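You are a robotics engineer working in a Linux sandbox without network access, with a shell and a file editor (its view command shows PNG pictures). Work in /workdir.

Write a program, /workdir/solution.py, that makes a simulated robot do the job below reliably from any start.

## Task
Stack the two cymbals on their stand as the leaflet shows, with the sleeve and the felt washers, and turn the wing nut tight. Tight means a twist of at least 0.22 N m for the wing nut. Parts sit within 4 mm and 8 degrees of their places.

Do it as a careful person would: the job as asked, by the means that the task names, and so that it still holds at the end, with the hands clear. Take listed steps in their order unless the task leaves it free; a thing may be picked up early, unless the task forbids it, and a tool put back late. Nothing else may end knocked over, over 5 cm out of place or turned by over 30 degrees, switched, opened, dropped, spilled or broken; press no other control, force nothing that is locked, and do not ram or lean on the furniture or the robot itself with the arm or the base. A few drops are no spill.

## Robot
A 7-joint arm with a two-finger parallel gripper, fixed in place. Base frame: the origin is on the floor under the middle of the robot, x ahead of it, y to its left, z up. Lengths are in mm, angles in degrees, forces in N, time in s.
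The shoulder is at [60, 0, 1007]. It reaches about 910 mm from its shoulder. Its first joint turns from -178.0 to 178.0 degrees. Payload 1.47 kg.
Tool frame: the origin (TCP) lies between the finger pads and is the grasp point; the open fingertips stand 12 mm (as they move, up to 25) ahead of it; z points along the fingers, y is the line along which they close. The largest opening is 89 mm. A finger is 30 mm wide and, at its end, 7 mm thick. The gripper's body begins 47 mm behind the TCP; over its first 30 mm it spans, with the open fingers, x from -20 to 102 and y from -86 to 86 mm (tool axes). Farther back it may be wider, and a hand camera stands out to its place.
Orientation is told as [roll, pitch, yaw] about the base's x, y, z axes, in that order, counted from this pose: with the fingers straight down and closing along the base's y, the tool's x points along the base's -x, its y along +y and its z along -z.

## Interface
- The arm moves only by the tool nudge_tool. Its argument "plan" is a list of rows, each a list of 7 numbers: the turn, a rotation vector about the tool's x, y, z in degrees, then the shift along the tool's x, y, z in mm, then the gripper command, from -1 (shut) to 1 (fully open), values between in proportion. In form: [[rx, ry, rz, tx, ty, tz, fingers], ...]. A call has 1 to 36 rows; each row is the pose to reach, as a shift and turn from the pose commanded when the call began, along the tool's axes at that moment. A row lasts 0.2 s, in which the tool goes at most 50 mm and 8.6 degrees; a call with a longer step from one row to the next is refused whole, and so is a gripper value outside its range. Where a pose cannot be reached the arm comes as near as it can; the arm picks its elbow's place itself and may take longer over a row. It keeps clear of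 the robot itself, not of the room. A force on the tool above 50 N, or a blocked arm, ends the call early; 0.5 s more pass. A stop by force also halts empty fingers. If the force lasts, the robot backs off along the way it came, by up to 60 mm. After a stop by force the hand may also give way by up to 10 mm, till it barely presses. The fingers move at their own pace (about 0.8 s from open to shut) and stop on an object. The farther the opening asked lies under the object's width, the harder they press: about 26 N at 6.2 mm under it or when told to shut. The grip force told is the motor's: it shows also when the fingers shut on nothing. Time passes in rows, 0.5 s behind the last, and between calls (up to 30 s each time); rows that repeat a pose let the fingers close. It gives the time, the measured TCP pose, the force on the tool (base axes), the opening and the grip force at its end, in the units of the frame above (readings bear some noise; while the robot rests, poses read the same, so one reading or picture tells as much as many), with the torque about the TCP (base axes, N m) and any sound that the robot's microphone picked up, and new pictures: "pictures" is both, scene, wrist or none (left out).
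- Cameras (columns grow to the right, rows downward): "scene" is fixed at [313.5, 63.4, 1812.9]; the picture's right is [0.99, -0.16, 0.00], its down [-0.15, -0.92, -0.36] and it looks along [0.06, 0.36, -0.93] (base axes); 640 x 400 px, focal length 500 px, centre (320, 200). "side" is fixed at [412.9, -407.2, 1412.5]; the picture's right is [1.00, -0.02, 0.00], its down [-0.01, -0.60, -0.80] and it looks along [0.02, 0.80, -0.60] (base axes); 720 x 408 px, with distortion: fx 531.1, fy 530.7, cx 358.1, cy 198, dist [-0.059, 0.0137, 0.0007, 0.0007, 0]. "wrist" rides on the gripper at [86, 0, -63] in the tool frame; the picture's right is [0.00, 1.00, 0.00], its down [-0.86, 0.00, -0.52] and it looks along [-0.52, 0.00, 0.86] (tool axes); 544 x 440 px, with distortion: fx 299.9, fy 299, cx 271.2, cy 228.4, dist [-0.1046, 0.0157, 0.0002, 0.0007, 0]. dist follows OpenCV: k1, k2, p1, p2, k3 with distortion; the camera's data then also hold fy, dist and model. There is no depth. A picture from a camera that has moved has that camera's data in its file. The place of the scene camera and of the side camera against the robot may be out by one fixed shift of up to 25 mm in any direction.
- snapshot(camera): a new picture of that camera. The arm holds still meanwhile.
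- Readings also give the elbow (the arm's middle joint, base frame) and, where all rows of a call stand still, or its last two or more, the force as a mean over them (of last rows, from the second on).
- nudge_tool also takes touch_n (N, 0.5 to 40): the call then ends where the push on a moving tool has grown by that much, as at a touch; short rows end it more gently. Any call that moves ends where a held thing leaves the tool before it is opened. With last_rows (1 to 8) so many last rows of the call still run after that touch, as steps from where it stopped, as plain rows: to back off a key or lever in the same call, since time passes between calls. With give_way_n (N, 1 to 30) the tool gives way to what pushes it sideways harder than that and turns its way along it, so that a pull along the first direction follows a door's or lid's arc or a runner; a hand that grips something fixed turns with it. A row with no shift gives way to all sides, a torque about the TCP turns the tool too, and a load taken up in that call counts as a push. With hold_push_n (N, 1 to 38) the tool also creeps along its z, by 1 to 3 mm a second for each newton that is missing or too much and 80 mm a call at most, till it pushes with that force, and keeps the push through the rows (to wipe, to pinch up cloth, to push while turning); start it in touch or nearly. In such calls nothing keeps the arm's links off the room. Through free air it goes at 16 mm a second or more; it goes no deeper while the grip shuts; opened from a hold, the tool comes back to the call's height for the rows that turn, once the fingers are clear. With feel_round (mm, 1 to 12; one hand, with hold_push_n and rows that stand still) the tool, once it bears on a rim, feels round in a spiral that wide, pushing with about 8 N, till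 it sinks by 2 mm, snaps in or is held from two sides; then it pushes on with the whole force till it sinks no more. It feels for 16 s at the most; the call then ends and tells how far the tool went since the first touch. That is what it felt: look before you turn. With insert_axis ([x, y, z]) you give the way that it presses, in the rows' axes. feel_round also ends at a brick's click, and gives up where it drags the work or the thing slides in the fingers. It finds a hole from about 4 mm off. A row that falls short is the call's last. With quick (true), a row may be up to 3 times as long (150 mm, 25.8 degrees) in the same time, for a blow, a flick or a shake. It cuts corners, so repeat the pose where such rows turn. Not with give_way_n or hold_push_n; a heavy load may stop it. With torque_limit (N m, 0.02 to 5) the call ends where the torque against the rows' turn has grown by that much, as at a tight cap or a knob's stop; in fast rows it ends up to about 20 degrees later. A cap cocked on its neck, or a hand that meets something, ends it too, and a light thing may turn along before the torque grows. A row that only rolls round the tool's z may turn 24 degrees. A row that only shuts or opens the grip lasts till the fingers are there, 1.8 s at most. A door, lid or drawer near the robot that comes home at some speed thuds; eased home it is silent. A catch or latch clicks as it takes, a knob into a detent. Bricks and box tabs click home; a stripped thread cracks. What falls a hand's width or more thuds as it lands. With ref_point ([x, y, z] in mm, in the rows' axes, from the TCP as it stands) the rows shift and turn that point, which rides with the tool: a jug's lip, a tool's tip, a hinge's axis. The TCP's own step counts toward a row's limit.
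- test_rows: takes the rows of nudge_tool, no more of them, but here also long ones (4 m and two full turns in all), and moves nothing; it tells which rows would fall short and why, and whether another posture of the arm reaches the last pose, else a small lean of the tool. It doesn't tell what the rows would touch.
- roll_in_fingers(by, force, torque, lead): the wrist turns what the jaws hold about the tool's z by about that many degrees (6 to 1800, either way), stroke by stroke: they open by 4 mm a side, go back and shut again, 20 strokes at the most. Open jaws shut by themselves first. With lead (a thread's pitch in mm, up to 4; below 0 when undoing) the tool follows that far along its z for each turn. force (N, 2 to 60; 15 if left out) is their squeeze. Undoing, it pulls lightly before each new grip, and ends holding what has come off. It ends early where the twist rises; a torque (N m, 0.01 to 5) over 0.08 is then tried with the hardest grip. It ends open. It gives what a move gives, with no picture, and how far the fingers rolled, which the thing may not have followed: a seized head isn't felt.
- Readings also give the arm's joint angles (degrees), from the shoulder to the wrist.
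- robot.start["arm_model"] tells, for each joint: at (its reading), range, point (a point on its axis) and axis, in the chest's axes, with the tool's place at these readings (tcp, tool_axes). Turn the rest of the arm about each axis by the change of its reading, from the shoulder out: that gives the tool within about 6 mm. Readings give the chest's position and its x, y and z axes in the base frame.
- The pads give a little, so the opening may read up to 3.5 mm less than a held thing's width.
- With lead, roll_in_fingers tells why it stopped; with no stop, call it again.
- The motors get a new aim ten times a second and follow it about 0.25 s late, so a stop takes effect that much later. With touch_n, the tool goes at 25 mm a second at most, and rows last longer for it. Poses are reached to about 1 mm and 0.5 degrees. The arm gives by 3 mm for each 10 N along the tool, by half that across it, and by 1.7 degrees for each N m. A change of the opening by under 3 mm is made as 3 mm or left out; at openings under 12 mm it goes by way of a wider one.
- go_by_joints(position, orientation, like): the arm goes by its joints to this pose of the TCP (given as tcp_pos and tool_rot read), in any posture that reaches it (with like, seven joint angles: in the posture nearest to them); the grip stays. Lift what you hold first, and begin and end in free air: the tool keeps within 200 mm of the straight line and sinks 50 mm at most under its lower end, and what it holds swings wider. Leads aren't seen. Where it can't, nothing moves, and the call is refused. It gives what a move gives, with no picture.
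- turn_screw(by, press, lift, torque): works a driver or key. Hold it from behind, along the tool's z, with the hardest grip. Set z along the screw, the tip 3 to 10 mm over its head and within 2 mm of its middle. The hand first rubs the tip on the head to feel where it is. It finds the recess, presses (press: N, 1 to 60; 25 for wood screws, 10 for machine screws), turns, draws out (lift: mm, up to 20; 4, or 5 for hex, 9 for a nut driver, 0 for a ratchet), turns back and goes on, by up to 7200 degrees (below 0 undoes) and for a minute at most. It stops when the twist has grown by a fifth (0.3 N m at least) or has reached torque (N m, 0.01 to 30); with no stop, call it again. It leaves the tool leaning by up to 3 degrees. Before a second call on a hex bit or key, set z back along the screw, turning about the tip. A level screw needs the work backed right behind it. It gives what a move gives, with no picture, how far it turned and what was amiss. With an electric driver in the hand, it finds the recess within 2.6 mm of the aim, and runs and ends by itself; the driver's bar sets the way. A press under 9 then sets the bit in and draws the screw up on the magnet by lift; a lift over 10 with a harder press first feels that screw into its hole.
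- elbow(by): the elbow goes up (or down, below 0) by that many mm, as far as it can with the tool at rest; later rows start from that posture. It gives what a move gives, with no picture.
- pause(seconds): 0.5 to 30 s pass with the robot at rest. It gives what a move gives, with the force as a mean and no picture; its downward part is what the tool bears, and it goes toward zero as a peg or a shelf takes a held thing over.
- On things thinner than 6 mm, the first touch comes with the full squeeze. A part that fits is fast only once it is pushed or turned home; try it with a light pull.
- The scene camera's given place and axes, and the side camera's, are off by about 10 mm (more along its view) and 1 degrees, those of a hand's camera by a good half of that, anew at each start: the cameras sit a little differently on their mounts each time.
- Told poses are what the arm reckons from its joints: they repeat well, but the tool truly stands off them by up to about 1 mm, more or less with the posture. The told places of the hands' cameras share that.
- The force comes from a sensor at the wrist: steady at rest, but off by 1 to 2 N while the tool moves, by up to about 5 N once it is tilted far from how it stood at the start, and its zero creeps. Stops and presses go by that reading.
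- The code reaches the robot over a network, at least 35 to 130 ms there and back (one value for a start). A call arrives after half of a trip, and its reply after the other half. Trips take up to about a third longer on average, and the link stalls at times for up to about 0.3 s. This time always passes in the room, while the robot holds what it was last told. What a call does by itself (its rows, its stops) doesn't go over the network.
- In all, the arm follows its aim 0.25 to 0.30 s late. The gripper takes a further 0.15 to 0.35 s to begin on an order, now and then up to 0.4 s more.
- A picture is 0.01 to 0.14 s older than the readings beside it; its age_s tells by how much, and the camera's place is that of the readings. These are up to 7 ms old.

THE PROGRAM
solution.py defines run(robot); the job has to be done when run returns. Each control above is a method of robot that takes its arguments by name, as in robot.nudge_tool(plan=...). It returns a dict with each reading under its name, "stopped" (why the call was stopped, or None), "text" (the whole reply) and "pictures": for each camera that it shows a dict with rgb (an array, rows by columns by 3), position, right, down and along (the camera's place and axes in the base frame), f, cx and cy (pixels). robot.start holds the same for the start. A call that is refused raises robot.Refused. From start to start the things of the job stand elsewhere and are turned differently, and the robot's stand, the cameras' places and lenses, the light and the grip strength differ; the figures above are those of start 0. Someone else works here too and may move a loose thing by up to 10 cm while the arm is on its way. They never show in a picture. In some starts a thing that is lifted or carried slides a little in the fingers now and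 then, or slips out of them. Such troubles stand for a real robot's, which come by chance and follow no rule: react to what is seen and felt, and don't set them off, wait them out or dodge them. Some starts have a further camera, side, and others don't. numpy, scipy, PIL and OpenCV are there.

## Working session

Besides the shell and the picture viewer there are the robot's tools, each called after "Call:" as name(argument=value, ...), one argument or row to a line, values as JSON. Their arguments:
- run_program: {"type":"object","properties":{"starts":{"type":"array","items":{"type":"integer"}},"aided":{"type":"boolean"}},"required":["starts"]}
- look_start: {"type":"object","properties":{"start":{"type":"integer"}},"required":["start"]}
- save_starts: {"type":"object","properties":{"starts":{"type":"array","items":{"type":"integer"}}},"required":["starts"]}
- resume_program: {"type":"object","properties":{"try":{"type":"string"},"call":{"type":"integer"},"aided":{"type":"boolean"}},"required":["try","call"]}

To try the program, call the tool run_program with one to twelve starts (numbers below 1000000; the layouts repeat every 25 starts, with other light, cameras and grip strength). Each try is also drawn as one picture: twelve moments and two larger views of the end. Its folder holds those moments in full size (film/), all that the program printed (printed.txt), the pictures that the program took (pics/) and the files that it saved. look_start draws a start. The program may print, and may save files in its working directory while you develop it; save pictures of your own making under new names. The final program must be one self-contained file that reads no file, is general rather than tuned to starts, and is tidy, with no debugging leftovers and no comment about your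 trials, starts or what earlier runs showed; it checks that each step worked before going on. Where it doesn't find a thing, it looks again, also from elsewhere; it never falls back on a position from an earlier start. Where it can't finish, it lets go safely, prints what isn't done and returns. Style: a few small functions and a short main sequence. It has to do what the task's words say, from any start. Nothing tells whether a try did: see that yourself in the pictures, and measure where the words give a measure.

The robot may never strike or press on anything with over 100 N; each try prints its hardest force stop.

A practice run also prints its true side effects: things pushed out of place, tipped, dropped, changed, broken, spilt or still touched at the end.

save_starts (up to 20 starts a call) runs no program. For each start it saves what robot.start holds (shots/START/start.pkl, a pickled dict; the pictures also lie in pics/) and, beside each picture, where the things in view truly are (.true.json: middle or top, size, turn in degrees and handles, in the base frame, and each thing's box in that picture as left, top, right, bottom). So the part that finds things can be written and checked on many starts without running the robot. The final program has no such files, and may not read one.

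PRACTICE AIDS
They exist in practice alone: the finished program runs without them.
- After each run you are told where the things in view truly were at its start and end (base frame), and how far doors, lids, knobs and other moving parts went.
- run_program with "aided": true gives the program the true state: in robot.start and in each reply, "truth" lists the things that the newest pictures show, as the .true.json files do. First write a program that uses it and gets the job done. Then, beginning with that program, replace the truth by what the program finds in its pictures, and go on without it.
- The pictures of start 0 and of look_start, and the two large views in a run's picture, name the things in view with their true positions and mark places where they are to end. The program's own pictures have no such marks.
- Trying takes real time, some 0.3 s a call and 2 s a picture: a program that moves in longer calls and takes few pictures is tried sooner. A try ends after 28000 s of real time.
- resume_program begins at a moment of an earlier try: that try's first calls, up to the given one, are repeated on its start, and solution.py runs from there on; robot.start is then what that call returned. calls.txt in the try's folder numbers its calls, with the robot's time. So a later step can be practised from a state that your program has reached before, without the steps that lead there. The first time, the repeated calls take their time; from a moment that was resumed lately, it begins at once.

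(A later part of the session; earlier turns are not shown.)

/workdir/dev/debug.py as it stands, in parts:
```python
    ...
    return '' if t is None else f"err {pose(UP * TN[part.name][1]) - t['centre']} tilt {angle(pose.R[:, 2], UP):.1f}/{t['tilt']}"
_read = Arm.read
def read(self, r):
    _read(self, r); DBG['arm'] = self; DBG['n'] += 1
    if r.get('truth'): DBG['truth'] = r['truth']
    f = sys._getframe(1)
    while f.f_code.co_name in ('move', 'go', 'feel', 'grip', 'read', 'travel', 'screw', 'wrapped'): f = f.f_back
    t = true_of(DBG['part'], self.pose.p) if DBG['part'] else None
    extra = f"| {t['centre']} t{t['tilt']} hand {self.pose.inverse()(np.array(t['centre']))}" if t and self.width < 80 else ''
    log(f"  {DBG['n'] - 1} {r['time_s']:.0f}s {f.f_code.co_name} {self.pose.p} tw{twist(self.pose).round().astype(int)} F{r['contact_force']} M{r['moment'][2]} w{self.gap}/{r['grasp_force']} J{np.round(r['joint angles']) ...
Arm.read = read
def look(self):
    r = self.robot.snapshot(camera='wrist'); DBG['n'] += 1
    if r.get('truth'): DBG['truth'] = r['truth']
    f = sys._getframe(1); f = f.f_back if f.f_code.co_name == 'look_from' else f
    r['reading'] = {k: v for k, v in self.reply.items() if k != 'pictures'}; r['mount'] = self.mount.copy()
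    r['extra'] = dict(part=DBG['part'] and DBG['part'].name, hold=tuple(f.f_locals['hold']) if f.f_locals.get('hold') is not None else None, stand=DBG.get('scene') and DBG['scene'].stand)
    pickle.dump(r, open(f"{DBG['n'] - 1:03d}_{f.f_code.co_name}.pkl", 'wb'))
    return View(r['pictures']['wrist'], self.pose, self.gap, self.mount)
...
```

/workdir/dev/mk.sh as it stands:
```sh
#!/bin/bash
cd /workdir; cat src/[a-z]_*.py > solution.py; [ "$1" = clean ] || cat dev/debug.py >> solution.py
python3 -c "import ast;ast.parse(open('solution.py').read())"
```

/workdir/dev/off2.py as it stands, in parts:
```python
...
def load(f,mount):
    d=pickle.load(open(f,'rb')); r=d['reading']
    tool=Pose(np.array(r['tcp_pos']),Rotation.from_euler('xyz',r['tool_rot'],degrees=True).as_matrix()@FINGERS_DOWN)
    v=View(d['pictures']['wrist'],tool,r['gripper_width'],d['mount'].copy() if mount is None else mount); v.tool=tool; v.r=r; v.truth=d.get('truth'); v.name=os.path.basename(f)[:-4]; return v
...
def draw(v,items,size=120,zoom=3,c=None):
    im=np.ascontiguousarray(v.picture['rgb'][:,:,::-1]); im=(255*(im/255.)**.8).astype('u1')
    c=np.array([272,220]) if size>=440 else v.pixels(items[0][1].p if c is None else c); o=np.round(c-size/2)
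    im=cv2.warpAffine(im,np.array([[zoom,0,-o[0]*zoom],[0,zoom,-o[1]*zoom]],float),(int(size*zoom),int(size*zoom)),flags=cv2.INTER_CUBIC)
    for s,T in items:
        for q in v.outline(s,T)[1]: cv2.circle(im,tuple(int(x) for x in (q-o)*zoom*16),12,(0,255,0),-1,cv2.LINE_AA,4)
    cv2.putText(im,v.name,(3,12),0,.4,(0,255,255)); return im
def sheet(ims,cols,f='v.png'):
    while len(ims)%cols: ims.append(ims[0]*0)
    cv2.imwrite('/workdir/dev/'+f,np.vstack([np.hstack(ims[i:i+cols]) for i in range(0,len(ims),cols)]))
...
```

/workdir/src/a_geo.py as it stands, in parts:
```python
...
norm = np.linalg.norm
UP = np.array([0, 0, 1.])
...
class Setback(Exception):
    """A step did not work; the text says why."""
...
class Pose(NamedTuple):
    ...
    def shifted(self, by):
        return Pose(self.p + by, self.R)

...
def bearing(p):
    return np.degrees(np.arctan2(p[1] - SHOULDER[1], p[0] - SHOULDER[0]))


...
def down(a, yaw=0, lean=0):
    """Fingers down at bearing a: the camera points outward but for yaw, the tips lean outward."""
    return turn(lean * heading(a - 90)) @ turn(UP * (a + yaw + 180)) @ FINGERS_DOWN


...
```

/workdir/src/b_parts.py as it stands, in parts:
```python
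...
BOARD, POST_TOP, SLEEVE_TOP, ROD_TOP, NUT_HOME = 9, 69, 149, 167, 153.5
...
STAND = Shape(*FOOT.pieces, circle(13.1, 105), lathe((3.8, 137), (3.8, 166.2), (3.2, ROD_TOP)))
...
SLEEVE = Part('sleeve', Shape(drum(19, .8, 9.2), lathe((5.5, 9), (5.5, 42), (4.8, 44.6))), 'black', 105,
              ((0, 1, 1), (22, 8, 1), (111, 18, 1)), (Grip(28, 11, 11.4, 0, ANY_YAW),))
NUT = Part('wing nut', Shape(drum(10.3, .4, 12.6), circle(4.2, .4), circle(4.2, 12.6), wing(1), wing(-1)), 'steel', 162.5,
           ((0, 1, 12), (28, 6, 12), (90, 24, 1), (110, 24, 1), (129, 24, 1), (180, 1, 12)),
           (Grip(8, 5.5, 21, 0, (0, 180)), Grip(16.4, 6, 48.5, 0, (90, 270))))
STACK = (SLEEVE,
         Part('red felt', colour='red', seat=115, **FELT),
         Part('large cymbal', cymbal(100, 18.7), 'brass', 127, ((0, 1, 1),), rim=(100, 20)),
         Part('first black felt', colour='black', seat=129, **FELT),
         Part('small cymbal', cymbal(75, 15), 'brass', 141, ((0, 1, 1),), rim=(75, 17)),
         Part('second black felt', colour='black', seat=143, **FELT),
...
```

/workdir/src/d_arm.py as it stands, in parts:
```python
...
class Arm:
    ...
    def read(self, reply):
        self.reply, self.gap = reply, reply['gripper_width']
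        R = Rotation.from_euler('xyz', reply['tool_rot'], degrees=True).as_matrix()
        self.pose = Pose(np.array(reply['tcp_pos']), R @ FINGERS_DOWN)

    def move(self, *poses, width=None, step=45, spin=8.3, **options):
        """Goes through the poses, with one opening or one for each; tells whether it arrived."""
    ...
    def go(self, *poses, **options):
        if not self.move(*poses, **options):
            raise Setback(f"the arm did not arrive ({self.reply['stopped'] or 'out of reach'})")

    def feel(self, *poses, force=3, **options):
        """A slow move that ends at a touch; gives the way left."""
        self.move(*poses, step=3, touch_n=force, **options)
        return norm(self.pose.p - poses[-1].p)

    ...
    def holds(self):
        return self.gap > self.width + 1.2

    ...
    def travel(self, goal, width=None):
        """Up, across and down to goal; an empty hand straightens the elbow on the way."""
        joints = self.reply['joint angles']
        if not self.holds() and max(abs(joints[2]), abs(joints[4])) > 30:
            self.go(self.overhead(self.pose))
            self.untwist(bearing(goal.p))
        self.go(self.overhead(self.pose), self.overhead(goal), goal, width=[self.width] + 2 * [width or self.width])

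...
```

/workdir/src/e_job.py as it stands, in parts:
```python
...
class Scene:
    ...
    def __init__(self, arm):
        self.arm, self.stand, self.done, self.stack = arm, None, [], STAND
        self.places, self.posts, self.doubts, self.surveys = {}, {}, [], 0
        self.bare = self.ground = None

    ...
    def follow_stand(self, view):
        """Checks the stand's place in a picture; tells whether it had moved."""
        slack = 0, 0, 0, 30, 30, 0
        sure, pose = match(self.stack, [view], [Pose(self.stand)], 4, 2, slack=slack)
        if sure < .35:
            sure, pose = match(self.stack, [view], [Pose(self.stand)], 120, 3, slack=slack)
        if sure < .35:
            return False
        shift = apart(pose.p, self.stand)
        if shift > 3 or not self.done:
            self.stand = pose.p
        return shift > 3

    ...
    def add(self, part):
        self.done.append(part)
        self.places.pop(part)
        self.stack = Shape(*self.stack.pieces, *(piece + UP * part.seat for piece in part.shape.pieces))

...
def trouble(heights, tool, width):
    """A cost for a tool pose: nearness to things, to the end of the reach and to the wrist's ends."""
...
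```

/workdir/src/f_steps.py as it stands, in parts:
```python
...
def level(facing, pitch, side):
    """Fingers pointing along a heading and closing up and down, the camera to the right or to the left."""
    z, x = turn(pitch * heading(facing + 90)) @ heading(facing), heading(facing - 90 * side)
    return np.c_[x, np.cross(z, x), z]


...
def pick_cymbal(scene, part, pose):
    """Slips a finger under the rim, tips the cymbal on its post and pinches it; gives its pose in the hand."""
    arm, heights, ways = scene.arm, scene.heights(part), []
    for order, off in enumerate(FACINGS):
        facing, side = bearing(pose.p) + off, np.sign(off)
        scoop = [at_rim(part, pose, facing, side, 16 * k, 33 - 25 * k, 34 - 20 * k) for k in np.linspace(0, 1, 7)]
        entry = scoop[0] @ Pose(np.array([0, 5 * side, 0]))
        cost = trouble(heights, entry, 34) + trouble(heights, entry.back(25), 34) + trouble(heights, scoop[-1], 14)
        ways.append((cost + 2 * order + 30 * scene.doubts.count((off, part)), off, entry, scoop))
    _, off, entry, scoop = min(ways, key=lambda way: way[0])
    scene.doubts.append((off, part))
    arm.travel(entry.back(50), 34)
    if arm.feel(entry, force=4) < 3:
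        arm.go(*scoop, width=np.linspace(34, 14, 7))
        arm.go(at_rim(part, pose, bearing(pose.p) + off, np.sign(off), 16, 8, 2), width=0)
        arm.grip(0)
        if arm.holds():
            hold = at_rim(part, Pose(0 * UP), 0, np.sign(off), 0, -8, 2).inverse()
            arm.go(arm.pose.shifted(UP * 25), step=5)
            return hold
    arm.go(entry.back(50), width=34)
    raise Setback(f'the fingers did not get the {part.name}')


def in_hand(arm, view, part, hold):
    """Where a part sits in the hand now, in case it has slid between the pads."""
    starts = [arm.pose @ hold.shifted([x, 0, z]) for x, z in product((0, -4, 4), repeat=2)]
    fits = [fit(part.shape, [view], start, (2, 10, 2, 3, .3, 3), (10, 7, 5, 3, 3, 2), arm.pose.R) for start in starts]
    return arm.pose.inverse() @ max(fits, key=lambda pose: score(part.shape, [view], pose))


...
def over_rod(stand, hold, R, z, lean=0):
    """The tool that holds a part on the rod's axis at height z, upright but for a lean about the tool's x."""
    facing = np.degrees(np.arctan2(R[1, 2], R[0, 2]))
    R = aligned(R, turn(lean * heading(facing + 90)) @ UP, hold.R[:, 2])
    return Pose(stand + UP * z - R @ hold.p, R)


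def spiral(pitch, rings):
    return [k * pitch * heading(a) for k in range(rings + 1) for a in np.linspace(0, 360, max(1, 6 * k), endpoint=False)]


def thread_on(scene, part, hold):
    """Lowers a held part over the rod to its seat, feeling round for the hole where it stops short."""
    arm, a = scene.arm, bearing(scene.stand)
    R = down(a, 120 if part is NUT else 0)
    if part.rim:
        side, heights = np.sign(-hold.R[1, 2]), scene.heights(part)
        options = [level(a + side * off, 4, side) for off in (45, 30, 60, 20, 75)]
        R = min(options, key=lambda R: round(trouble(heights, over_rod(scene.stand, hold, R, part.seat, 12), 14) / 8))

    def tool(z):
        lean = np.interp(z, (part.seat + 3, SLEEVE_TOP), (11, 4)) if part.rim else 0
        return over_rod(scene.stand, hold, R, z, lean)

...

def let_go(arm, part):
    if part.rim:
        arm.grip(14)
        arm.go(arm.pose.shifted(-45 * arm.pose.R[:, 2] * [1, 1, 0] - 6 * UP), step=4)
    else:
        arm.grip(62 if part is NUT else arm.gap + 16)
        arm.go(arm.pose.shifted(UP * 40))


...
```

```bash
cd /workdir; sed -e 's/stopped in row \([0-9]*\): the force on the tool changed by as much as was ask[e]*/TOUCH\1/' runs/016_start20/log.txt | grep -v "find_stand\|survey \[\|locate \[\|look_from" | cut -c1-200 | sed -n '/== large/,$p' | awk 'NR<=75 || /in_hand|located|SETBACK|follow|recogn/ || (NR>120 && NR<150)'
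```

```text
== large cymbal
recognise 0.78 [288.4 594.9 809.9] tilt 0.2
located large cymbal [288.5 595.  809.9] err [0.5 0.  0.9] tilt 0.0/0
  145 266s pick_cymbal [310.1 464.2 825. ] tw[53 26 48] F[0.1, -0.2, -0.3] M0.0 w34.0/0.0 J[-19 110  46 -54]   | [288.0, 595.0, 800.0] t0 hand [ -0.5 -51.7 124.7]
  146 270s pick_cymbal [302.9 506.  798.4] tw[52 27 51] F[-0.2, -0.1, -0.3] M-0.02 w34.0/0.1 J[-16 116  45 -56]   | [288.0, 595.0, 800.0] t0 hand [ -0.6 -50.6  74.7]
  147 272s pick_cymbal [303.7 497.8 829.2] tw[75 39 45] F[-0.3, 0.1, -0.9] M-0.02 w14.3/0.9 J[-14 126  77 -71]   | [288.0, 593.0, 805.0] t17 hand [-0.8 10.7 98.9]
  148 274s pick_cymbal [304.4 497.7 821.8] tw[75 39 45] F[-0.5, -0.8, -0.2] M-0.05 w2.4/21.5 J[-16 126  78 -71]   | [288.0, 593.0, 805.0] t16 hand [-1.5  3.  98.1]
  149 275s pick_cymbal [304.4 497.7 821.9] tw[75 39 45] F[-0.5, -0.8, -0.2] M-0.05 w2.4/21.2 J[-16 126  78 -71]   | [288.0, 593.0, 805.0] t16 hand [-1.5  2.9 98.1]
  150 276s pick_cymbal [304.  498.1 847. ] tw[75 39 45] F[-0.5, -0.3, -2.7] M-0.07 w2.4/20.9 J[-16 125  76 -69]   | [288.0, 594.0, 830.0] t16 hand [-0.9  3.5 98.6]
  151 281s thread_on [493.1 266.1 927.5] tw[90 30 28] F[-0.2, -0.3, -2.4] M-0.03 w2.4/20.7 J[-34 107 103 -63]   | [502.0, 364.0, 930.0] t4 hand [-0.7  4.2 98.2]
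follow False [503.3 363.9 741. ] score 0.56
in_hand prior [ 0.  -4.9 98.5] seen [-1.2 -4.3 93.9] turn [-0.4 -3.8 -0.3] score 0.61 prior err [ 0.6 -1.   0.1] tilt 4.1/4 seen err [-0.9 -5.5 -0.8] tilt 4.5/4
  153 282s thread_on [493.4 266.3 908.1] tw[90 30 28] F[-0.1, 0.1, -2.6] M-0.03 w2.4/21.3 J[-33 108 104 -65]   | [502.0, 364.0, 911.0] t4 hand [-1.   3.8 98. ]
  154 283s thread_on [493.7 267.6 904.5] tw[90 31 28] F[-0.4, 0.1, -2.5] M-0.06 w2.4/21.4 J[-33 108 104 -65]   | [503.0, 365.0, 908.0] t4 hand [-0.2  3.3 97.8]
  155 286s thread_on [494.6 265.8 877.1] tw[90 30 28] F[-0.1, -0.3, -1.6] M-0.04 w2.4/21.3 J[-32 109 106 -67] TOUCH12  | [503.0, 364.0, 879.0] t5 hand [-1.2  3.8 98.5]
  156 287s thread_on [494.5 267.  877.4] tw[90 30 29] F[-0.8, 0.0, -2.7] M-0.12 w2.4/20.8 J[-32 109 106 -67]   | [503.0, 365.0, 880.0] t5 hand [-1.1  3.2 98.3]
  157 288s thread_on [494.8 267.  878.7] tw[89 30 28] F[-0.3, 0.0, -1.1] M-0.03 w2.4/20.9 J[-33 109 105 -67] TOUCH3  | [503.0, 365.0, 879.0] t5 hand [-1.2  3.8 98.3]
  158 289s thread_on [494.4 266.2 877.2] tw[90 30 28] F[0.0, -0.1, -2.5] M0.01 w2.4/21.1 J[-32 109 106 -67]   | [503.0, 364.0, 880.0] t5 hand [-0.8  2.9 98.2]
  159 290s thread_on [494.8 266.8 878. ] tw[89 30 28] F[-0.2, -0.1, -1.1] M-0.04 w2.4/21.3 J[-32 109 105 -67] TOUCH2  | [503.0, 365.0, 879.0] t5 hand [-1.2  3.6 98.5]
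  160 292s thread_on [493.6 267.1 877.3] tw[90 30 29] F[-0.3, 0.0, -2.2] M-0.05 w2.4/20.8 J[-32 109 106 -67]   | [502.0, 365.0, 880.0] t5 hand [-1.2  3.  98.2]
  161 293s thread_on [493.9 266.9 878.1] tw[89 29 29] F[-0.1, -0.1, 0.2] M-0.08 w2.4/21.0 J[-32 108 104 -66] TOUCH2  | [502.0, 365.0, 879.0] t5 hand [-1.5  2.5 98.4]
  162 294s thread_on [491.9 266.7 877.7] tw[89 30 29] F[1.2, 0.9, 0.1] M-0.19 w2.4/20.9 J[-32 109 104 -68]   | [502.0, 365.0, 880.0] t5 hand [-0.2  2.2 98.8]
  163 295s thread_on [492.2 266.8 877.2] tw[89 30 29] F[-0.2, -0.4, -0.1] M-0.04 w2.4/20.4 J[-31 109 105 -68] TOUCH2  | [502.0, 365.0, 880.0] t4 hand [-0.2  2.2 98.7]
  164 296s thread_on [493.4 265.4 876.8] tw[89 30 29] F[-0.2, -0.1, -2.5] M-0.04 w2.4/20.9 J[-31 109 105 -67]   | [503.0, 363.0, 879.0] t5 hand [-0.3  2.9 98.1]
  165 298s thread_on [493.5 265.5 867. ] tw[84 29 29] F[-0.3, -0.4, -0.2] M-0.07 w2.4/21.3 J[-33 107  99 -66]   | [503.0, 363.0, 861.0] t9 hand [-0.4  2.2 98.1]
  166 299s let_go [493.4 265.2 866. ] tw[84 28 29] F[0.2, 0.1, -0.7] M0.02 w14.0/0.4 J[-33 107  99 -66]   | [503.0, 364.0, 860.0] t6 hand [-0.1  1.1 99.4]
  167 303s let_go [489.2 220.4 859.3] tw[85 25 26] F[-0.3, 0.0, 0.0] M-0.05 w14.0/0.1 J[-35 102 103 -68]   | [503.0, 363.0, 858.0] t0 hand [ -0.2  -5.7 143.2]
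== large cymbal
  169 307s untwist [ 430.5  305.  1060.6] tw[0 0 0] F[-0.1, 0.2, -0.3] M-0.01 w14.0/0.0 J[-20   0  79   0]   | [503.0, 363.0, 858.0] t0 hand [ 93.2   1.9 202.4]
recognise 0.80 [502.7 363.2 867.9] tilt 0.5
located large cymbal [503.  363.5 867.7] err [0.  0.5 0.7] tilt 0.0/0
== first black felt
  177 320s untwist [ 228.2  450.  1059.7] tw[0 0 0] F[0.0, 0.0, -0.3] M0.0 w88.8/0.0 J[-11   0  78   0]   
recognise 0.83 [236.5 473.4 749.9] tilt 0.8
located first black felt [236.5 473.3 749.9] err [0.5 0.3 0.9] tilt 0.0/0
  184 335s pick_small [237.2 473.6 847.3] tw[ 0  0 -4] F[0.0, 0.2, -0.3] M0.0 w46.7/0.2 J[-20   8  46 -10]   | [236.0, 473.0, 755.0] t0 hand [-0.9 -0.5 92.3]
  185 336s pick_small [236.  473.3 800.8] tw[ 0  0 -4] F[0.2, 0.3, -0.1] M-0.01 w46.7/0.0 J[-20  11  40 -12]   | [236.0, 473.0, 755.0] t0 hand [-0.4 -0.1 45.8]
  186 339s pick_small [236.  473.  775.4] tw[ 0  0 -4] F[0.1, 0.3, -0.6] M-0.01 w46.7/0.0 J[-19  13  36 -13]   | [236.0, 473.0, 755.0] t0 hand [-0.  -0.1 20.4]
  187 340s pick_small [236.5 472.7 776.8] tw[ 0  0 -4] F[0.5, -0.1, 1.5] M-0.02 w32.1/6.6 J[-19  13  37 -13]   | [236.0, 473.0, 755.0] t0 hand [ 0.1 -0.5 21.8]
  188 343s pick_small [236.1 472.5 800.8] tw[ 0  0 -4] F[0.2, 0.1, -0.4] M-0.02 w32.1/6.5 J[-20  11  40 -12]   | [236.0, 473.0, 779.0] t0 hand [ 0.5 -0.2 21.8]
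  189 344s pick_small [236.5 473.9 846.2] tw[ 0  0 -4] F[0.1, 0.0, -0.3] M-0.02 w32.1/6.3 J[-20   8  46  -9]   | [236.0, 474.0, 825.0] t0 hand [-0.1 -0.5 21.2]
  190 347s thread_on [503.  363.6 965.1] tw[0 0 0] F[-0.1, 0.3, -0.4] M-0.01 w32.1/6.9 J[-36  14  70  -9]   | [503.0, 364.0, 943.0] t0 hand [ 0.3 -0.4 22.1]
follow False [503.3 363.9 741. ] score 0.67
in_hand prior [ 0.6 -0.  26.9] seen [-4.1 -0.1 30.6] turn [ 0.2 -0.  -0.1] score 0.43 prior err [ 0.5 -0.1  0.2] tilt 0.4/0 seen err [-3.1 -3.1 -3.5] tilt 0.2/0
  192 348s thread_on [503.2 364.3 948.2] tw[0 0 0] F[0.4, 0.4, 0.4] M-0.01 w32.1/7.0 J[-35  15  68 -10]   | [503.0, 364.0, 926.0] t0 hand [-0.3  0.2 22.2]
  193 349s thread_on [502.8 363.6 942.1] tw[0 0 0] F[0.2, 0.1, -0.1] M0.0 w32.1/6.9 J[-35  16  67 -10]   | [503.0, 364.0, 921.0] t0 hand [ 0.4 -0.  21.1]
  194 352s thread_on [503.7 363.  916.6] tw[0 0 0] F[-0.2, 0.0, 0.5] M-0.02 w32.1/6.9 J[-34  16  63 -11] TOUCH11  | [504.0, 363.0, 895.0] t0 hand [ 0.2  0.2 21.6]
  195 353s thread_on [503.4 363.9 917.9] tw[0 0 0] F[-0.1, -0.1, 0.0] M-0.01 w32.1/6.9 J[-34  16  63 -10]   | [504.0, 364.0, 896.0] t0 hand [ 0.5  0.3 21.9]
  196 354s thread_on [503.5 363.9 916.2] tw[0 0 0] F[0.2, 0.1, -0.1] M-0.01 w32.1/6.3 J[-34  16  63 -10] TOUCH3  | [504.0, 364.0, 895.0] t1 hand [ 0.5  0.3 21.2]
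  197 356s thread_on [503.3 363.9 918.5] tw[0 0 0] F[0.0, -0.1, -0.5] M-0.01 w32.1/6.6 J[-34  16  64 -10]   | [504.0, 364.0, 897.0] t1 hand [ 0.6  0.4 21.5]
  198 357s thread_on [503.8 363.8 916.2] tw[0 0 0] F[-0.3, 0.1, -0.2] M0.0 w32.1/7.2 J[-34  16  63 -10] TOUCH3  | [504.0, 364.0, 894.0] t2 hand [ 0.3  0.  22.2]
  199 358s thread_on [501.9 364.2 917.3] tw[0 0 0] F[-0.1, 0.1, 0.0] M-0.01 w32.1/5.9 J[-34  16  63 -10]   | [502.0, 365.0, 896.0] t2 hand [ 0.6 -0.5 21.3]
  200 359s thread_on [502.4 364.5 916.7] tw[0 0 0] F[0.3, 0.2, -0.2] M-0.02 w32.1/6.2 J[-34  16  63 -10] TOUCH3  | [502.0, 365.0, 895.0] t2 hand [ 0.  -0.6 21.7]
  201 360s thread_on [501.5 363.7 917.7] tw[0 0 0] F[0.2, 0.3, -0.2] M-0.01 w32.1/5.8 J[-34  16  63 -10]   | [502.0, 364.0, 896.0] t2 hand [ 0.6  0.1 21.7]
  202 362s thread_on [501.6 363.5 909.7] tw[0 0 0] F[0.8, -0.3, -0.8] M0.0 w32.1/6.7 J[-33  16  62 -10] TOUCH4  | [502.0, 364.0, 888.0] t2 hand [ 0.7 -0.1 21.7]
  203 363s thread_on [502.8 363.6 912. ] tw[0 0 0] F[0.0, 0.2, -0.4] M-0.02 w32.1/6.8 J[-33  16  62 -10]   | [503.0, 364.0, 890.0] t2 hand [ 0.4 -0.1 22. ]
  204 365s thread_on [502.5 363.6 896.8] tw[0 0 0] F[0.3, 0.2, -0.1] M-0.01 w32.1/6.5 J[-33  16  60 -11] TOUCH7  | [503.0, 364.0, 875.0] t1 hand [ 0.6  0.  21.8]
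  205 367s let_go [502.5 363.7 896.8] tw[0 0 0] F[0.2, 0.2, 0.0] M0.0 w48.3/0.0 J[-33  16  60 -11]   | [503.0, 364.0, 875.0] t0 hand [ 0.6  0.1 21.8]
  206 368s let_go [502.4 363.6 936.7] tw[0 0 0] F[-0.1, 0.4, -0.4] M0.0 w48.3/0.1 J[-33  14  66 -10]   | [503.0, 364.0, 875.0] t0 hand [ 0.7  0.2 61.7]
== first black felt
  208 370s untwist [ 430.8  305.  1060. ] tw[0 0 0] F[0.1, 0.2, 0.3] M-0.01 w48.3/0.0 J[-5  0 78  0]   | [503.0, 364.0, 875.0] t0 hand [ 93.2   0.7 185. ]
recognise 0.71 [503.2 364.5 870.4] tilt 0.5
located first black felt [503.2 364.5 870.4] err [0.2 0.5 1.4] tilt 0.0/0
== small cymbal
recognise 0.77 [767.9 181.4 808.8] tilt 0.3
located small cymbal [767.8 181.5 808.9] err [-0.2  0.5  0.4] tilt 0.0/0
  221 394s pick_cymbal [690.2 105.  825.9] tw[52 27 50] F[0.0, 0.1, -0.1] M-0.03 w34.3/0.0 J[ -4 107  37 -45]   | [768.0, 181.0, 801.0] t0 hand [ -0.3 -38.5 104.7]
  222 398s pick_cymbal [720.9 136.1 799.7] tw[52 28 52] F[0.0, 0.3, -0.1] M-0.04 w34.3/0.0 J[ -5 110  36 -44]   | [768.0, 181.0, 801.0] t0 hand [  0.6 -36.7  53.7]
  223 401s pick_cymbal [715.5 129.8 823.7] tw[75 40 46] F[-0.1, 0.1, -0.4] M-0.04 w14.0/0.9 J[ -2 127  64 -66]   | [767.0, 181.0, 806.0] t16 hand [ 0.1  7.4 74.4]
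  224 403s pick_cymbal [715.2 131.3 817.2] tw[75 40 47] F[0.0, 0.2, 0.0] M0.0 w2.4/21.1 J[ -2 128  64 -67]   | [767.0, 181.0, 806.0] t16 hand [ 0.8  1.  72.6]
  225 404s pick_cymbal [715.2 131.3 817.3] tw[75 40 47] F[-0.3, 0.2, -0.1] M0.01 w2.4/21.1 J[ -2 128  64 -67]   | [767.0, 181.0, 806.0] t16 hand [ 0.8  1.1 72.7]
  226 406s pick_cymbal [715.2 130.8 842.1] tw[75 41 47] F[-0.2, 0.1, -2.1] M-0.04 w2.4/21.2 J[ -2 127  63 -65]   | [767.0, 180.0, 831.0] t16 hand [ 1.   1.2 72.3]
  227 409s thread_on [496.8 292.6 927.5] tw[90 32 30] F[-0.2, -0.3, -2.0] M-0.03 w2.4/21.4 J[  5 102  87 -66]   | [505.0, 365.0, 931.0] t4 hand [ 1.1  1.6 72.9]
follow True [504.3 360.8 741. ] score 0.46
  229 410s thread_on [497.2 287.9 927.9] tw[90 32 30] F[0.4, 0.1, -2.0] M0.05 w2.4/20.9 J[  5 102  87 -65]   | [505.0, 360.0, 932.0] t4 hand [ 0.5  1.1 72.6]
follow False [504.3 360.8 741. ] score 0.42
in_hand prior [ 0.  -5.4 73.4] seen [ 1.4 -5.5 62.7] turn [-0.1 -0.5  0.4] score 0.57 prior err [-0.5 -0.2  0. ] tilt 3.9/4 seen err [ -0.2 -10.9  -0.6] tilt 4.0/4
recognise 0.62 [503.4 363.4 881.5] tilt 0.1
located small cymbal [503.4 363.3 881.5] err [0.4 0.3 1. ] tilt 0.0/0
recognise 0.80 [139.3 495.1 749.6] tilt 0.7
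located second black felt [139.2 495.  749.6] err [0.2 0.  0.6] tilt 0.0/0
follow False [504.3 360.8 741. ] score 0.24
in_hand prior [-0.1 -0.  25.7] seen [-0.7 -0.1 26.2] turn [-0.8  2.2  0. ] score 0.41 prior err [0.2 0.1 0.9] tilt 0.0/0 seen err [-0.5 -0.2  0.4] tilt 2.3/0
  281 495s thread_on [503.8 360.8 946. ] tw[0 0 0] F[-0.1, 0.3, -0.2] M0.0 w31.6/5.5 J[ 6 -2 66  2]   | [504.0, 361.0, 926.0] t0 hand [ 0.3 -0.1 20. ]
  282 496s thread_on [503.8 360.4 941. ] tw[0 0 0] F[0.1, 0.4, -0.4] M0.0 w31.6/6.3 J[ 6 -2 65  1]   | [504.0, 361.0, 921.0] t0 hand [ 0.5 -0.4 20. ]
  283 498s thread_on [504.4 361.5 917.6] tw[0 0 0] F[-0.5, 0.7, -0.5] M-0.02 w31.6/5.5 J[ 6 -2 61  2] TOUCH10  | [504.0, 362.0, 897.0] t0 hand [-0.1 -0.5 20.6]
  284 499s thread_on [504.3 361.6 919.4] tw[0 0 0] F[-1.8, 2.3, -0.3] M-0.02 w31.3/5.5 J[ 6 -2 62  2]   | [504.0, 362.0, 899.0] t0 hand [ 0.  -0.5 20.4]
  285 501s thread_on [505.1 362.1 916.6] tw[ 0  0 -1] F[-2.0, 2.3, -1.1] M-0.01 w31.3/5.2 J[ 6 -3 61  1] TOUCH4  | [505.0, 362.0, 896.0] t0 hand [-0.3  0.  20.6]
  286 502s thread_on [504.5 361.8 918.2] tw[0 0 0] F[-1.8, 4.4, -1.7] M-0.02 w31.3/4.4 J[ 6 -2 62  2]   | [505.0, 362.0, 898.0] t0 hand [ 0.5  0.2 20.2]
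  287 503s thread_on [504.6 361.8 918.2] tw[0 0 0] F[-1.7, 3.0, -0.4] M-0.02 w31.3/5.1 J[ 6 -2 62  2] TOUCH2  | [505.0, 362.0, 898.0] t0 hand [ 0.4  0.2 20.2]
  288 504s thread_on [504.3 361.8 918.7] tw[0 0 0] F[-1.9, 4.4, -1.9] M-0.02 w31.3/4.7 J[ 6 -3 62  2]   | [504.0, 362.0, 898.0] t0 hand [-0.1 -0.4 20.7]
  289 505s thread_on [504.2 361.6 918.7] tw[0 0 0] F[-1.7, 2.8, -0.2] M-0.01 w31.3/5.2 J[ 6 -3 61  2] TOUCH3  | [504.0, 362.0, 898.0] t0 hand [-0.  -0.5 20.7]
  290 506s thread_on [503.7 361.1 919.2] tw[0 0 0] F[-0.8, 4.5, -1.8] M-0.01 w31.3/4.4 J[ 6 -3 61  2]   | [504.0, 361.0, 899.0] t0 hand [ 0.   0.2 20.2]
  291 508s thread_on [504.  361.2 919.4] tw[0 0 0] F[-1.7, 2.8, -0.7] M0.0 w31.6/5.9 J[ 6 -2 62  2] TOUCH2  | [504.0, 361.0, 899.0] t0 hand [-0.   0.2 20.4]
  292 509s thread_on [503.5 360.8 920. ] tw[0 0 0] F[-1.1, 7.1, -2.3] M-0.01 w30.8/4.5 J[ 6 -2 62  1]   | [504.0, 361.0, 900.0] t0 hand [ 0.4  0.2 20. ]
  293 510s thread_on [503.5 360.7 920. ] tw[0 0 0] F[-0.6, 1.8, -0.3] M-0.01 w31.6/5.7 J[ 6 -2 61  1] TOUCH2  | [504.0, 361.0, 900.0] t0 hand [ 0.4  0.2 20. ]
  294 511s thread_on [503.8 361.2 921.1] tw[0 0 0] F[-2.2, 2.0, -0.4] M0.0 w31.6/5.6 J[ 6 -3 62  2]   | [504.0, 362.0, 901.0] t0 hand [ 0.7 -0.5 20.1]
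  295 512s thread_on [504.1 361.3 919.3] tw[0 0 0] F[-0.9, 0.8, -0.8] M-0.01 w31.6/5.4 J[ 6 -2 62  2] TOUCH3  | [504.0, 362.0, 899.0] t0 hand [ 0.4 -0.6 20.3]
  296 514s thread_on [505.  362.1 921.9] tw[0 0 0] F[-2.8, 1.4, -0.2] M-0.01 w31.6/5.6 J[ 6 -2 62  2]   | [505.0, 363.0, 902.0] t0 hand [ 0.5 -0.7 19.9]
  297 515s thread_on [505.5 362.5 919.8] tw[0 0 0] F[-2.5, 1.6, -1.3] M-0.01 w31.3/4.6 J[ 6 -2 62  2] TOUCH3  | [505.0, 362.0, 900.0] t0 hand [-0.7  0.1 19.8]
  298 516s thread_on [505.1 362.4 921.5] tw[0 0 0] F[-2.6, 3.1, -2.0] M-0.02 w31.3/5.0 J[ 6 -3 62  2]   | [505.0, 362.0, 901.0] t0 hand [-0.4  0.2 20.5]
  299 517s thread_on [505.2 362.3 921.4] tw[0 0 0] F[-1.9, 2.4, -1.3] M-0.01 w31.3/5.1 J[ 6 -2 62  1] TOUCH2  | [505.0, 362.0, 901.0] t0 hand [-0.4  0.2 20.4]
  300 518s thread_on [505.5 362.6 922.9] tw[0 0 0] F[-4.6, 2.5, -1.2] M-0.01 w31.3/4.9 J[ 6 -3 62  2]   | [505.0, 363.0, 903.0] t1 hand [-0.1 -0.7 19.9]
  301 519s thread_on [505.6 362.5 922.6] tw[0 0 0] F[-2.3, 1.7, -0.3] M-0.02 w31.3/5.4 J[ 6 -3 62  2] TOUCH2  | [505.0, 362.0, 903.0] t0 hand [-0.8 -0.  19.6]
  302 520s thread_on [505.4 362.6 923.9] tw[0 0 0] F[-2.0, 2.1, -0.7] M-0.01 w31.3/4.7 J[ 6 -3 62  2]   | [505.0, 362.0, 904.0] t1 hand [-0.8  0.1 19.9]
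  303 522s thread_on [504.9 362.1 921. ] tw[0 0 0] F[-1.3, 2.3, -0.4] M-0.01 w31.6/5.6 J[ 6 -2 62  2] TOUCH3  | [505.0, 362.0, 901.0] t0 hand [-0.1  0.2 20. ]
  304 523s thread_on [504.4 361.6 922.8] tw[0 0 0] F[-1.2, 1.1, -0.2] M-0.01 w31.6/5.9 J[ 6 -3 63  2]   | [504.0, 362.0, 903.0] t1 hand [-0.  -0.6 19.8]
  305 524s thread_on [502.8 362.5 915.2] tw[0 0 0] F[-0.2, 0.0, 0.3] M-0.01 w31.6/6.3 J[ 6 -3 62  2] TOUCH5  | [503.0, 362.0, 895.0] t0 hand [-0.1  0.4 20.2]
  306 526s thread_on [502.8 362.2 916.6] tw[0 0 0] F[-0.2, 0.2, -0.2] M-0.01 w31.6/5.8 J[ 6 -3 61  2]   | [503.0, 362.0, 896.0] t0 hand [-0.   0.3 20.6]
  307 527s thread_on [502.7 361.7 915. ] tw[0 0 0] F[-0.4, 0.2, 0.2] M0.0 w31.6/6.0 J[ 6 -3 61  2] TOUCH4  | [502.0, 362.0, 895.0] t0 hand [-0.4 -0.6 20. ]
  308 528s thread_on [502.3 360.7 916.6] tw[0 0 0] F[-0.3, 0.7, 0.1] M-0.01 w31.6/5.4 J[ 6 -3 61  2]   | [502.0, 361.0, 897.0] t0 hand [-0.1 -0.4 19.6]
SETBACK in put_on the second black felt did not go over the rod
```

```bash
cd /workdir; cat dev/off2.py; ls runs/016_start20/*thread_on*
```

```text
import glob,os,time,sys,pickle
for f in sorted(glob.glob('/workdir/src/[a-e]_*.py')): exec(compile(open(f).read(),f,'exec'))
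RUNS=sorted(glob.glob('/workdir/runs/01[45]_*'))
def load(f,mount):
    d=pickle.load(open(f,'rb')); r=d['reading']
    tool=Pose(np.array(r['tcp_pos']),Rotation.from_euler('xyz',r['tool_rot'],degrees=True).as_matrix()@FINGERS_DOWN)
    v=View(d['pictures']['wrist'],tool,r['gripper_width'],d['mount'].copy() if mount is None else mount); v.tool=tool; v.r=r; v.truth=d.get('truth'); v.name=os.path.basename(f)[:-4]; return v
def tru(v,name): return [t for t in v.truth if t['name']==name]
def draw(v,items,size=120,zoom=3,c=None):
    im=np.ascontiguousarray(v.picture['rgb'][:,:,::-1]); im=(255*(im/255.)**.8).astype('u1')
    c=np.array([272,220]) if size>=440 else v.pixels(items[0][1].p if c is None else c); o=np.round(c-size/2)
    im=cv2.warpAffine(im,np.array([[zoom,0,-o[0]*zoom],[0,zoom,-o[1]*zoom]],float),(int(size*zoom),int(size*zoom)),flags=cv2.INTER_CUBIC)
    for s,T in items:
        for q in v.outline(s,T)[1]: cv2.circle(im,tuple(int(x) for x in (q-o)*zoom*16),12,(0,255,0),-1,cv2.LINE_AA,4)
    cv2.putText(im,v.name,(3,12),0,.4,(0,255,255)); return im
def sheet(ims,cols,f='v.png'):
    while len(ims)%cols: ims.append(ims[0]*0)
    cv2.imwrite('/workdir/dev/'+f,np.vstack([np.hstack(ims[i:i+cols]) for i in range(0,len(ims),cols)]))
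def calib(d): return np.load(d+'/mount.npy')
runs/016_start20/050_thread_on.pkl
runs/016_start20/115_thread_on.pkl
runs/016_start20/152_thread_on.pkl
runs/016_start20/191_thread_on.pkl
runs/016_start20/228_thread_on.pkl
runs/016_start20/230_thread_on.pkl
runs/016_start20/280_thread_on.pkl
```

```bash
cd /workdir; cat > dev/t9.py <<'E'
exec(open('/workdir/dev/off2.py').read())
P={p.name:p for p in STACK}
ims=[];raw=[]
for f in sorted(glob.glob('runs/016_start20/*thread_on*')):
    if '230' in f: continue
    v=load(f,None); e=pickle.load(open(f,'rb'))['extra']; part=P[e['part']]; hold=Pose(*e['hold'])
    ims.append(draw(v,[(part.shape,v.tool@hold),(STAND,Pose(e['stand']))],440,1.2))
sheet(ims,3)
E
python3 dev/t9.py
```

```text
(no output)
```

View /workdir/dev/v.png

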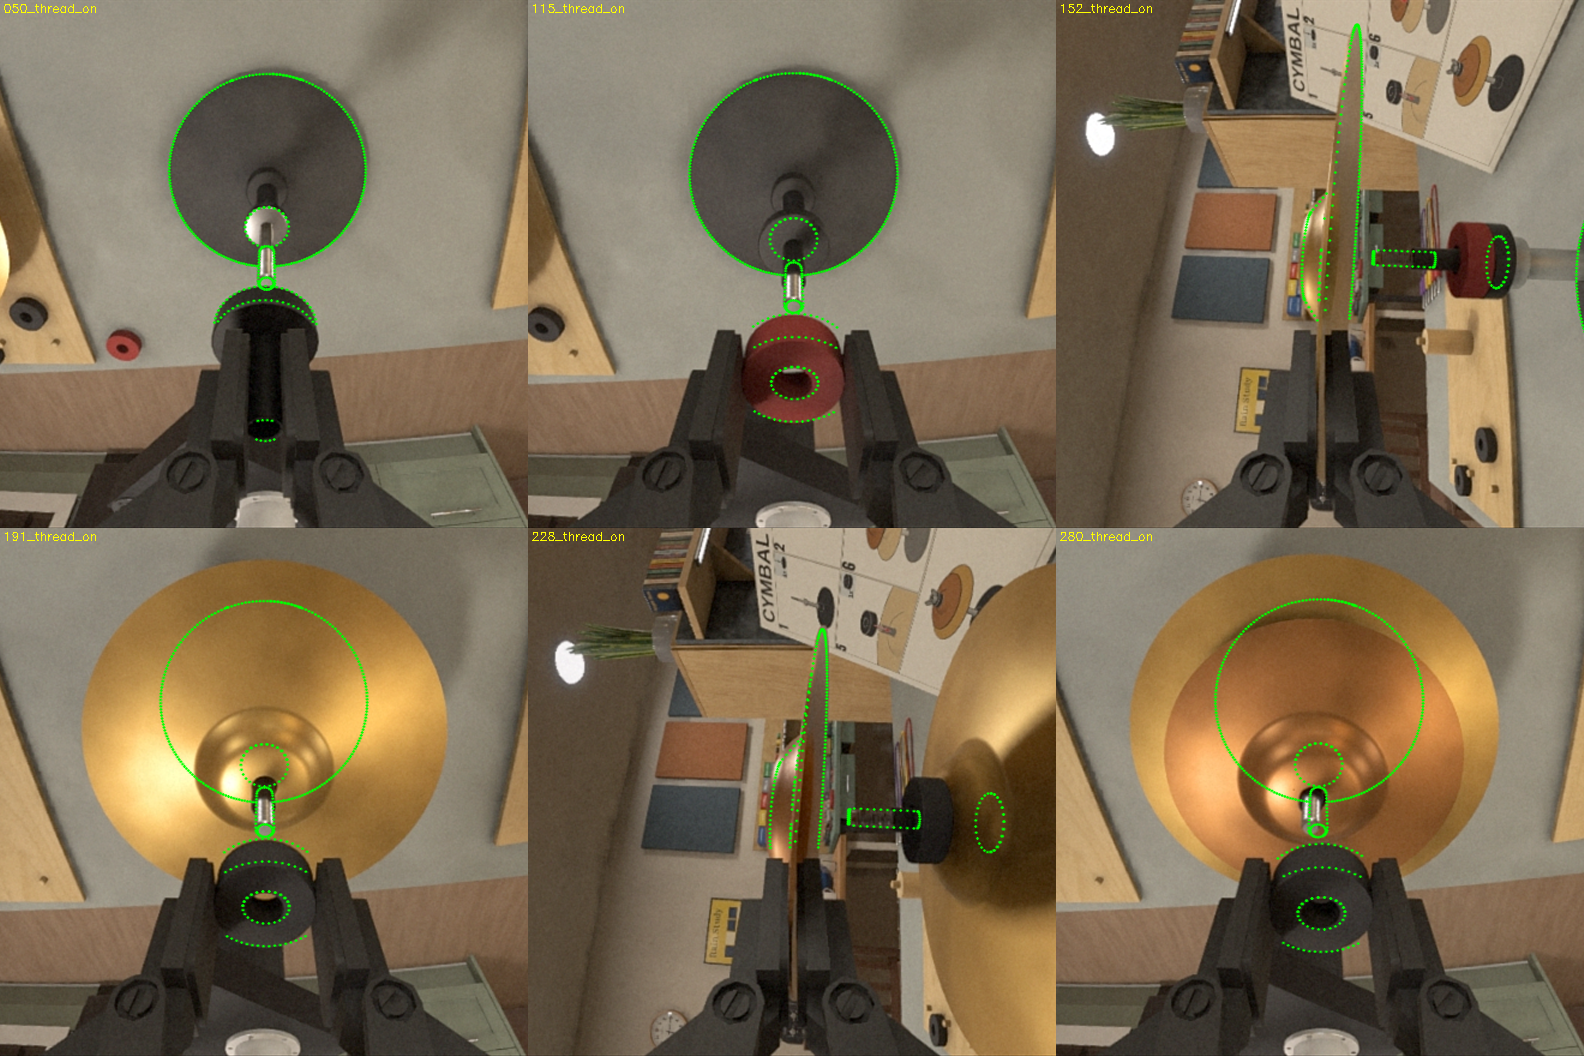

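```bash
cd /workdir; python3 - <<'E'
import re
s=open('src/f_steps.py').read()
a=s.index('def thread_on'); b=s.index('def let_go')
s=s[:a]+'''def tap_past(arm, tool, top, centre, pitch, rest):
    """Taps round centre until the held part sinks past an edge at height top; gives the offset that passed."""
    for offset in 2 * spiral(pitch, 1) + spiral(pitch, 3):
        above = tool(top + 2.5).shifted(centre + offset)
        arm.move(arm.pose.shifted(UP * max(0, above.p[2] - arm.pose.p[2])), above, above, step=8, touch_n=8)
        push = (arm.reply['contact_force'] - rest) * [1, 1, 0]
        if norm(push) > 1.5:
            centre = centre + push / norm(push) * pitch / 2
        elif arm.feel(tool(top - 6).shifted(centre + offset), force=2.5) < 2.8:
            return (arm.pose.p - tool(top - 4).p) * [1, 1, 0]
        if not arm.holds():
            raise Setback('the part slipped out')
    raise Setback('the hole was not found')


def thread_on(scene, part, hold):
    """Lowers a held part over the rod and the sleeve to its seat."""
    arm, a = scene.arm, bearing(scene.stand)
    R = down(a, 120 if part is NUT else 0)
    if part.rim:
        side, heights = np.sign(-hold.R[1, 2]), scene.heights(part)
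        options = [level(a + side * off, 4, side) for off in (45, 30, 60, 20, 75)]
        R = min(options, key=lambda R: round(trouble(heights, over_rod(scene.stand, hold, R, part.seat, 12), 14) / 8))

    def tool(z):
        lean = np.interp(z, (part.seat, SLEEVE_TOP - 4), (11, 4)) if part.rim else 0
        return over_rod(scene.stand, hold, R, z, lean)

    arm.travel(tool(ROD_TOP + 30))
    for _ in range(3):
        view = arm.look()
        if not scene.follow_stand(view):
            break
        arm.go(tool(ROD_TOP + 30))
    seen = in_hand(arm, view, part, hold)
    rest = np.array(arm.reply['contact_force'])
    arm.go(tool(ROD_TOP + 15))
    shift = tap_past(arm, tool, ROD_TOP, np.zeros(3), 1.1 if part in (SLEEVE, NUT) else 2.5, rest)
    if part not in (SLEEVE, NUT):
        shift = tap_past(arm, tool, SLEEVE_TOP, shift * (norm(shift) > 2), .9, rest)
    if part is not NUT:
        for _ in range(4):
            if arm.feel(tool(part.seat - 1).shifted(shift), force=8 if part is SLEEVE else 5) < 3:
                break
            shift = (arm.pose.p - tool((arm.pose @ hold).p[2] - scene.stand[2]).p) * [1, 1, 0]


'''+s[b:]
s=s.replace("scene.doubts.count((off, part))","scene.misses.count(off)").replace("scene.doubts.append((off, part))","scene.misses.append(off)")
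open('src/f_steps.py','w').write(s)
s=open('src/e_job.py').read()
s=s.replace("self.places, self.posts, self.doubts, self.surveys = {}, {}, [], 0","self.places, self.posts, self.doubts, self.misses, self.surveys = {}, {}, [], [], 0")
s=s.replace('''        if shift > 3 or not self.done:
            self.stand = pose.p
        return shift > 3''','''        if shift > 8:
            self.stand = pose.p
        return shift > 8''')
s=s.replace("        self.done.append(part)\n","        self.done.append(part)\n        self.misses = []\n")
open('src/e_job.py','w').write(s)
E
sed -i "s/('move', 'go', 'feel', 'grip', 'read', 'travel', 'screw', 'wrapped')/('move', 'go', 'feel', 'grip', 'read', 'travel', 'screw', 'wrapped')/; s/{(r\['stopped'\] or '')\[:70\]}/{short(r['stopped'])}/" dev/debug.py
python3 - <<'E'
s=open('/workdir/dev/debug.py').read()
s=s.replace("_read = Arm.read","def short(s): return '' if not s else 'TOUCH' if 'changed by as much' in s else s[:90]\n_read = Arm.read")
open('/workdir/dev/debug.py','w').write(s)
E
grep -n "part in (SLEEVE, NUT)" src/f_steps.py; dev/mk.sh
```

```text
168:    shift = tap_past(arm, tool, ROD_TOP, np.zeros(3), 1.1 if part in (SLEEVE, NUT) else 2.5, rest)
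```

Call:
run_program(
  starts=[20,45],
  aided=true,
)

```text
start 20: the program crashed; ended at 248 s after 139 calls; force stops 0; side effects: none; picture: runs/017_start20/film.png
truly, at the start (base frame, mm): cymbal stand middle [503.0, 364.0, 823.0], turned -41.0 degrees; cymbal sleeve middle [670.0, 97.0, 771.0], turned 86.0 degrees; red felt washer middle [257.0, 370.0, 746.0], turned 175.0 degrees; large cymbal middle [288.0, 595.0, 800.0], turned -48.0 degrees; black felt washer middle [139.0, 495.0, 755.0], turned -135.0 degrees; small cymbal middle [768.0, 181.0, 801.0], turned -42.0 degrees; black felt washer middle [236.0, 473.0, 755.0], turned 67.0 degrees; wing nut middle [746.0, 83.0, 761.0], turned -70.0 degrees; felt board middle [255.0, 565.0, 779.0], turned -48.0 degrees
truly, at the end (base frame, mm): cymbal stand middle [503.0, 364.0, 823.0], turned -41.0 degrees; cymbal sleeve middle [503.0, 364.0, 867.0], turned 110.0 degrees; red felt washer middle [502.0, 363.0, 861.0], turned 150.0 degrees; large cymbal middle [503.0, 361.0, 878.0], turned -61.0 degrees; black felt washer middle [139.0, 495.0, 755.0], turned -135.0 degrees; small cymbal middle [768.0, 181.0, 801.0], turned -42.0 degrees; black felt washer middle [236.0, 473.0, 755.0], turned 67.0 degrees; wing nut middle [746.0, 83.0, 761.0], turned -70.0 degrees; cymbal board middle [731.0, 140.0, 779.0], turned -42.0 degrees; blue synth plug middle [937.0, 152.0, 747.0], turned -45.0 degrees; blue synth plug middle [955.0, 134.0, 747.0], turned -45.0 degrees; green synth plug middle [970.0, 119.0, 747.0], turned -45.0 degrees
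the large cymbal was not where it was expected
Traceback (most recent call last):
  File "solution.py", line 886, in run
    if put_on(scene, part):
       ~~~~~~^^^^^^^^^^^^^
  File "solution.py", line 936, in wrapped
    try: out = old(*a, **k)
               ~~~^^^^^^^^^
  File "solution.py", line 859, in put_on
    arm, pose = scene.arm, scene.locate(part)
                           ~~~~~~~~~~~~^^^^^^
  File "solution.py", line 936, in wrapped
    try: out = old(*a, **k)
               ~~~^^^^^^^^^
  File "solution.py", line 575, in locate
    self.survey()
    ~~~~~~~~~~~^^
  File "solution.py", line 936, in wrapped
    try: out = old(*a, **k)
               ~~~^^^^^^^^^
  File "solution.py", line 541, in survey
    self.bare, boards, top = surfaces(colour, edges, self.stand)
                             ~~~~~~~~^^^^^^^^^^^^^^^^^^^^^^^^^^^
  File "solution.py", line 402, in surfaces
    top = cv2.fillConvexPoly(np.zeros(bare.shape, 'u1'), cv2.convexHull(cv2.findNonZero(bare.astype('u1'))), 1) > 0
                                                         ~~~~~~~~~~~~~~^^^^^^^^^^^^^^^^^^^^^^^^^^^^^^^^^^^^
cv2.error: OpenCV(4.12.0) /io/opencv/modules/imgproc/src/convhull.cpp:143: error: (-215:Assertion failed) total >= 0 && (depth == CV_32F || depth == CV_32S) in function 'convexHull'

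start 45: the program ran to its end; ended at 1767 s after 1444 calls; force stops 0; side effects: none; picture: runs/017_start45/film.png
truly, at the start (base frame, mm): cymbal stand middle [503.0, 364.0, 823.0], turned -41.0 degrees; cymbal sleeve middle [670.0, 97.0, 771.0], turned 86.0 degrees; red felt washer middle [257.0, 370.0, 746.0], turned 175.0 degrees; large cymbal middle [288.0, 595.0, 800.0], turned -48.0 degrees; black felt washer middle [139.0, 495.0, 755.0], turned -135.0 degrees; small cymbal middle [768.0, 182.0, 801.0], turned -42.0 degrees; black felt washer middle [236.0, 473.0, 755.0], turned 67.0 degrees; wing nut middle [746.0, 83.0, 761.0], turned -70.0 degrees; felt board middle [254.0, 565.0, 779.0], turned -48.0 degrees
truly, at the end (base frame, mm): cymbal stand middle [499.0, 364.0, 823.0], turned -63.0 degrees; cymbal sleeve middle [498.0, 364.0, 867.0], turned 103.0 degrees; red felt washer middle [498.0, 363.0, 861.0], turned 149.0 degrees; large cymbal middle [499.0, 363.0, 857.0], turned -86.0 degrees; black felt washer middle [499.0, 365.0, 887.0], turned 122.0 degrees; small cymbal middle [498.0, 363.0, 872.0], turned -24.0 degrees; black felt washer middle [498.0, 362.0, 874.0], turned 22.0 degrees; wing nut middle [499.0, 364.0, 905.0], turned 94.0 degrees; felt board middle [254.0, 565.0, 779.0], turned -48.0 degrees
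the fingers did not get the red felt
the red felt was not where it was expected
```

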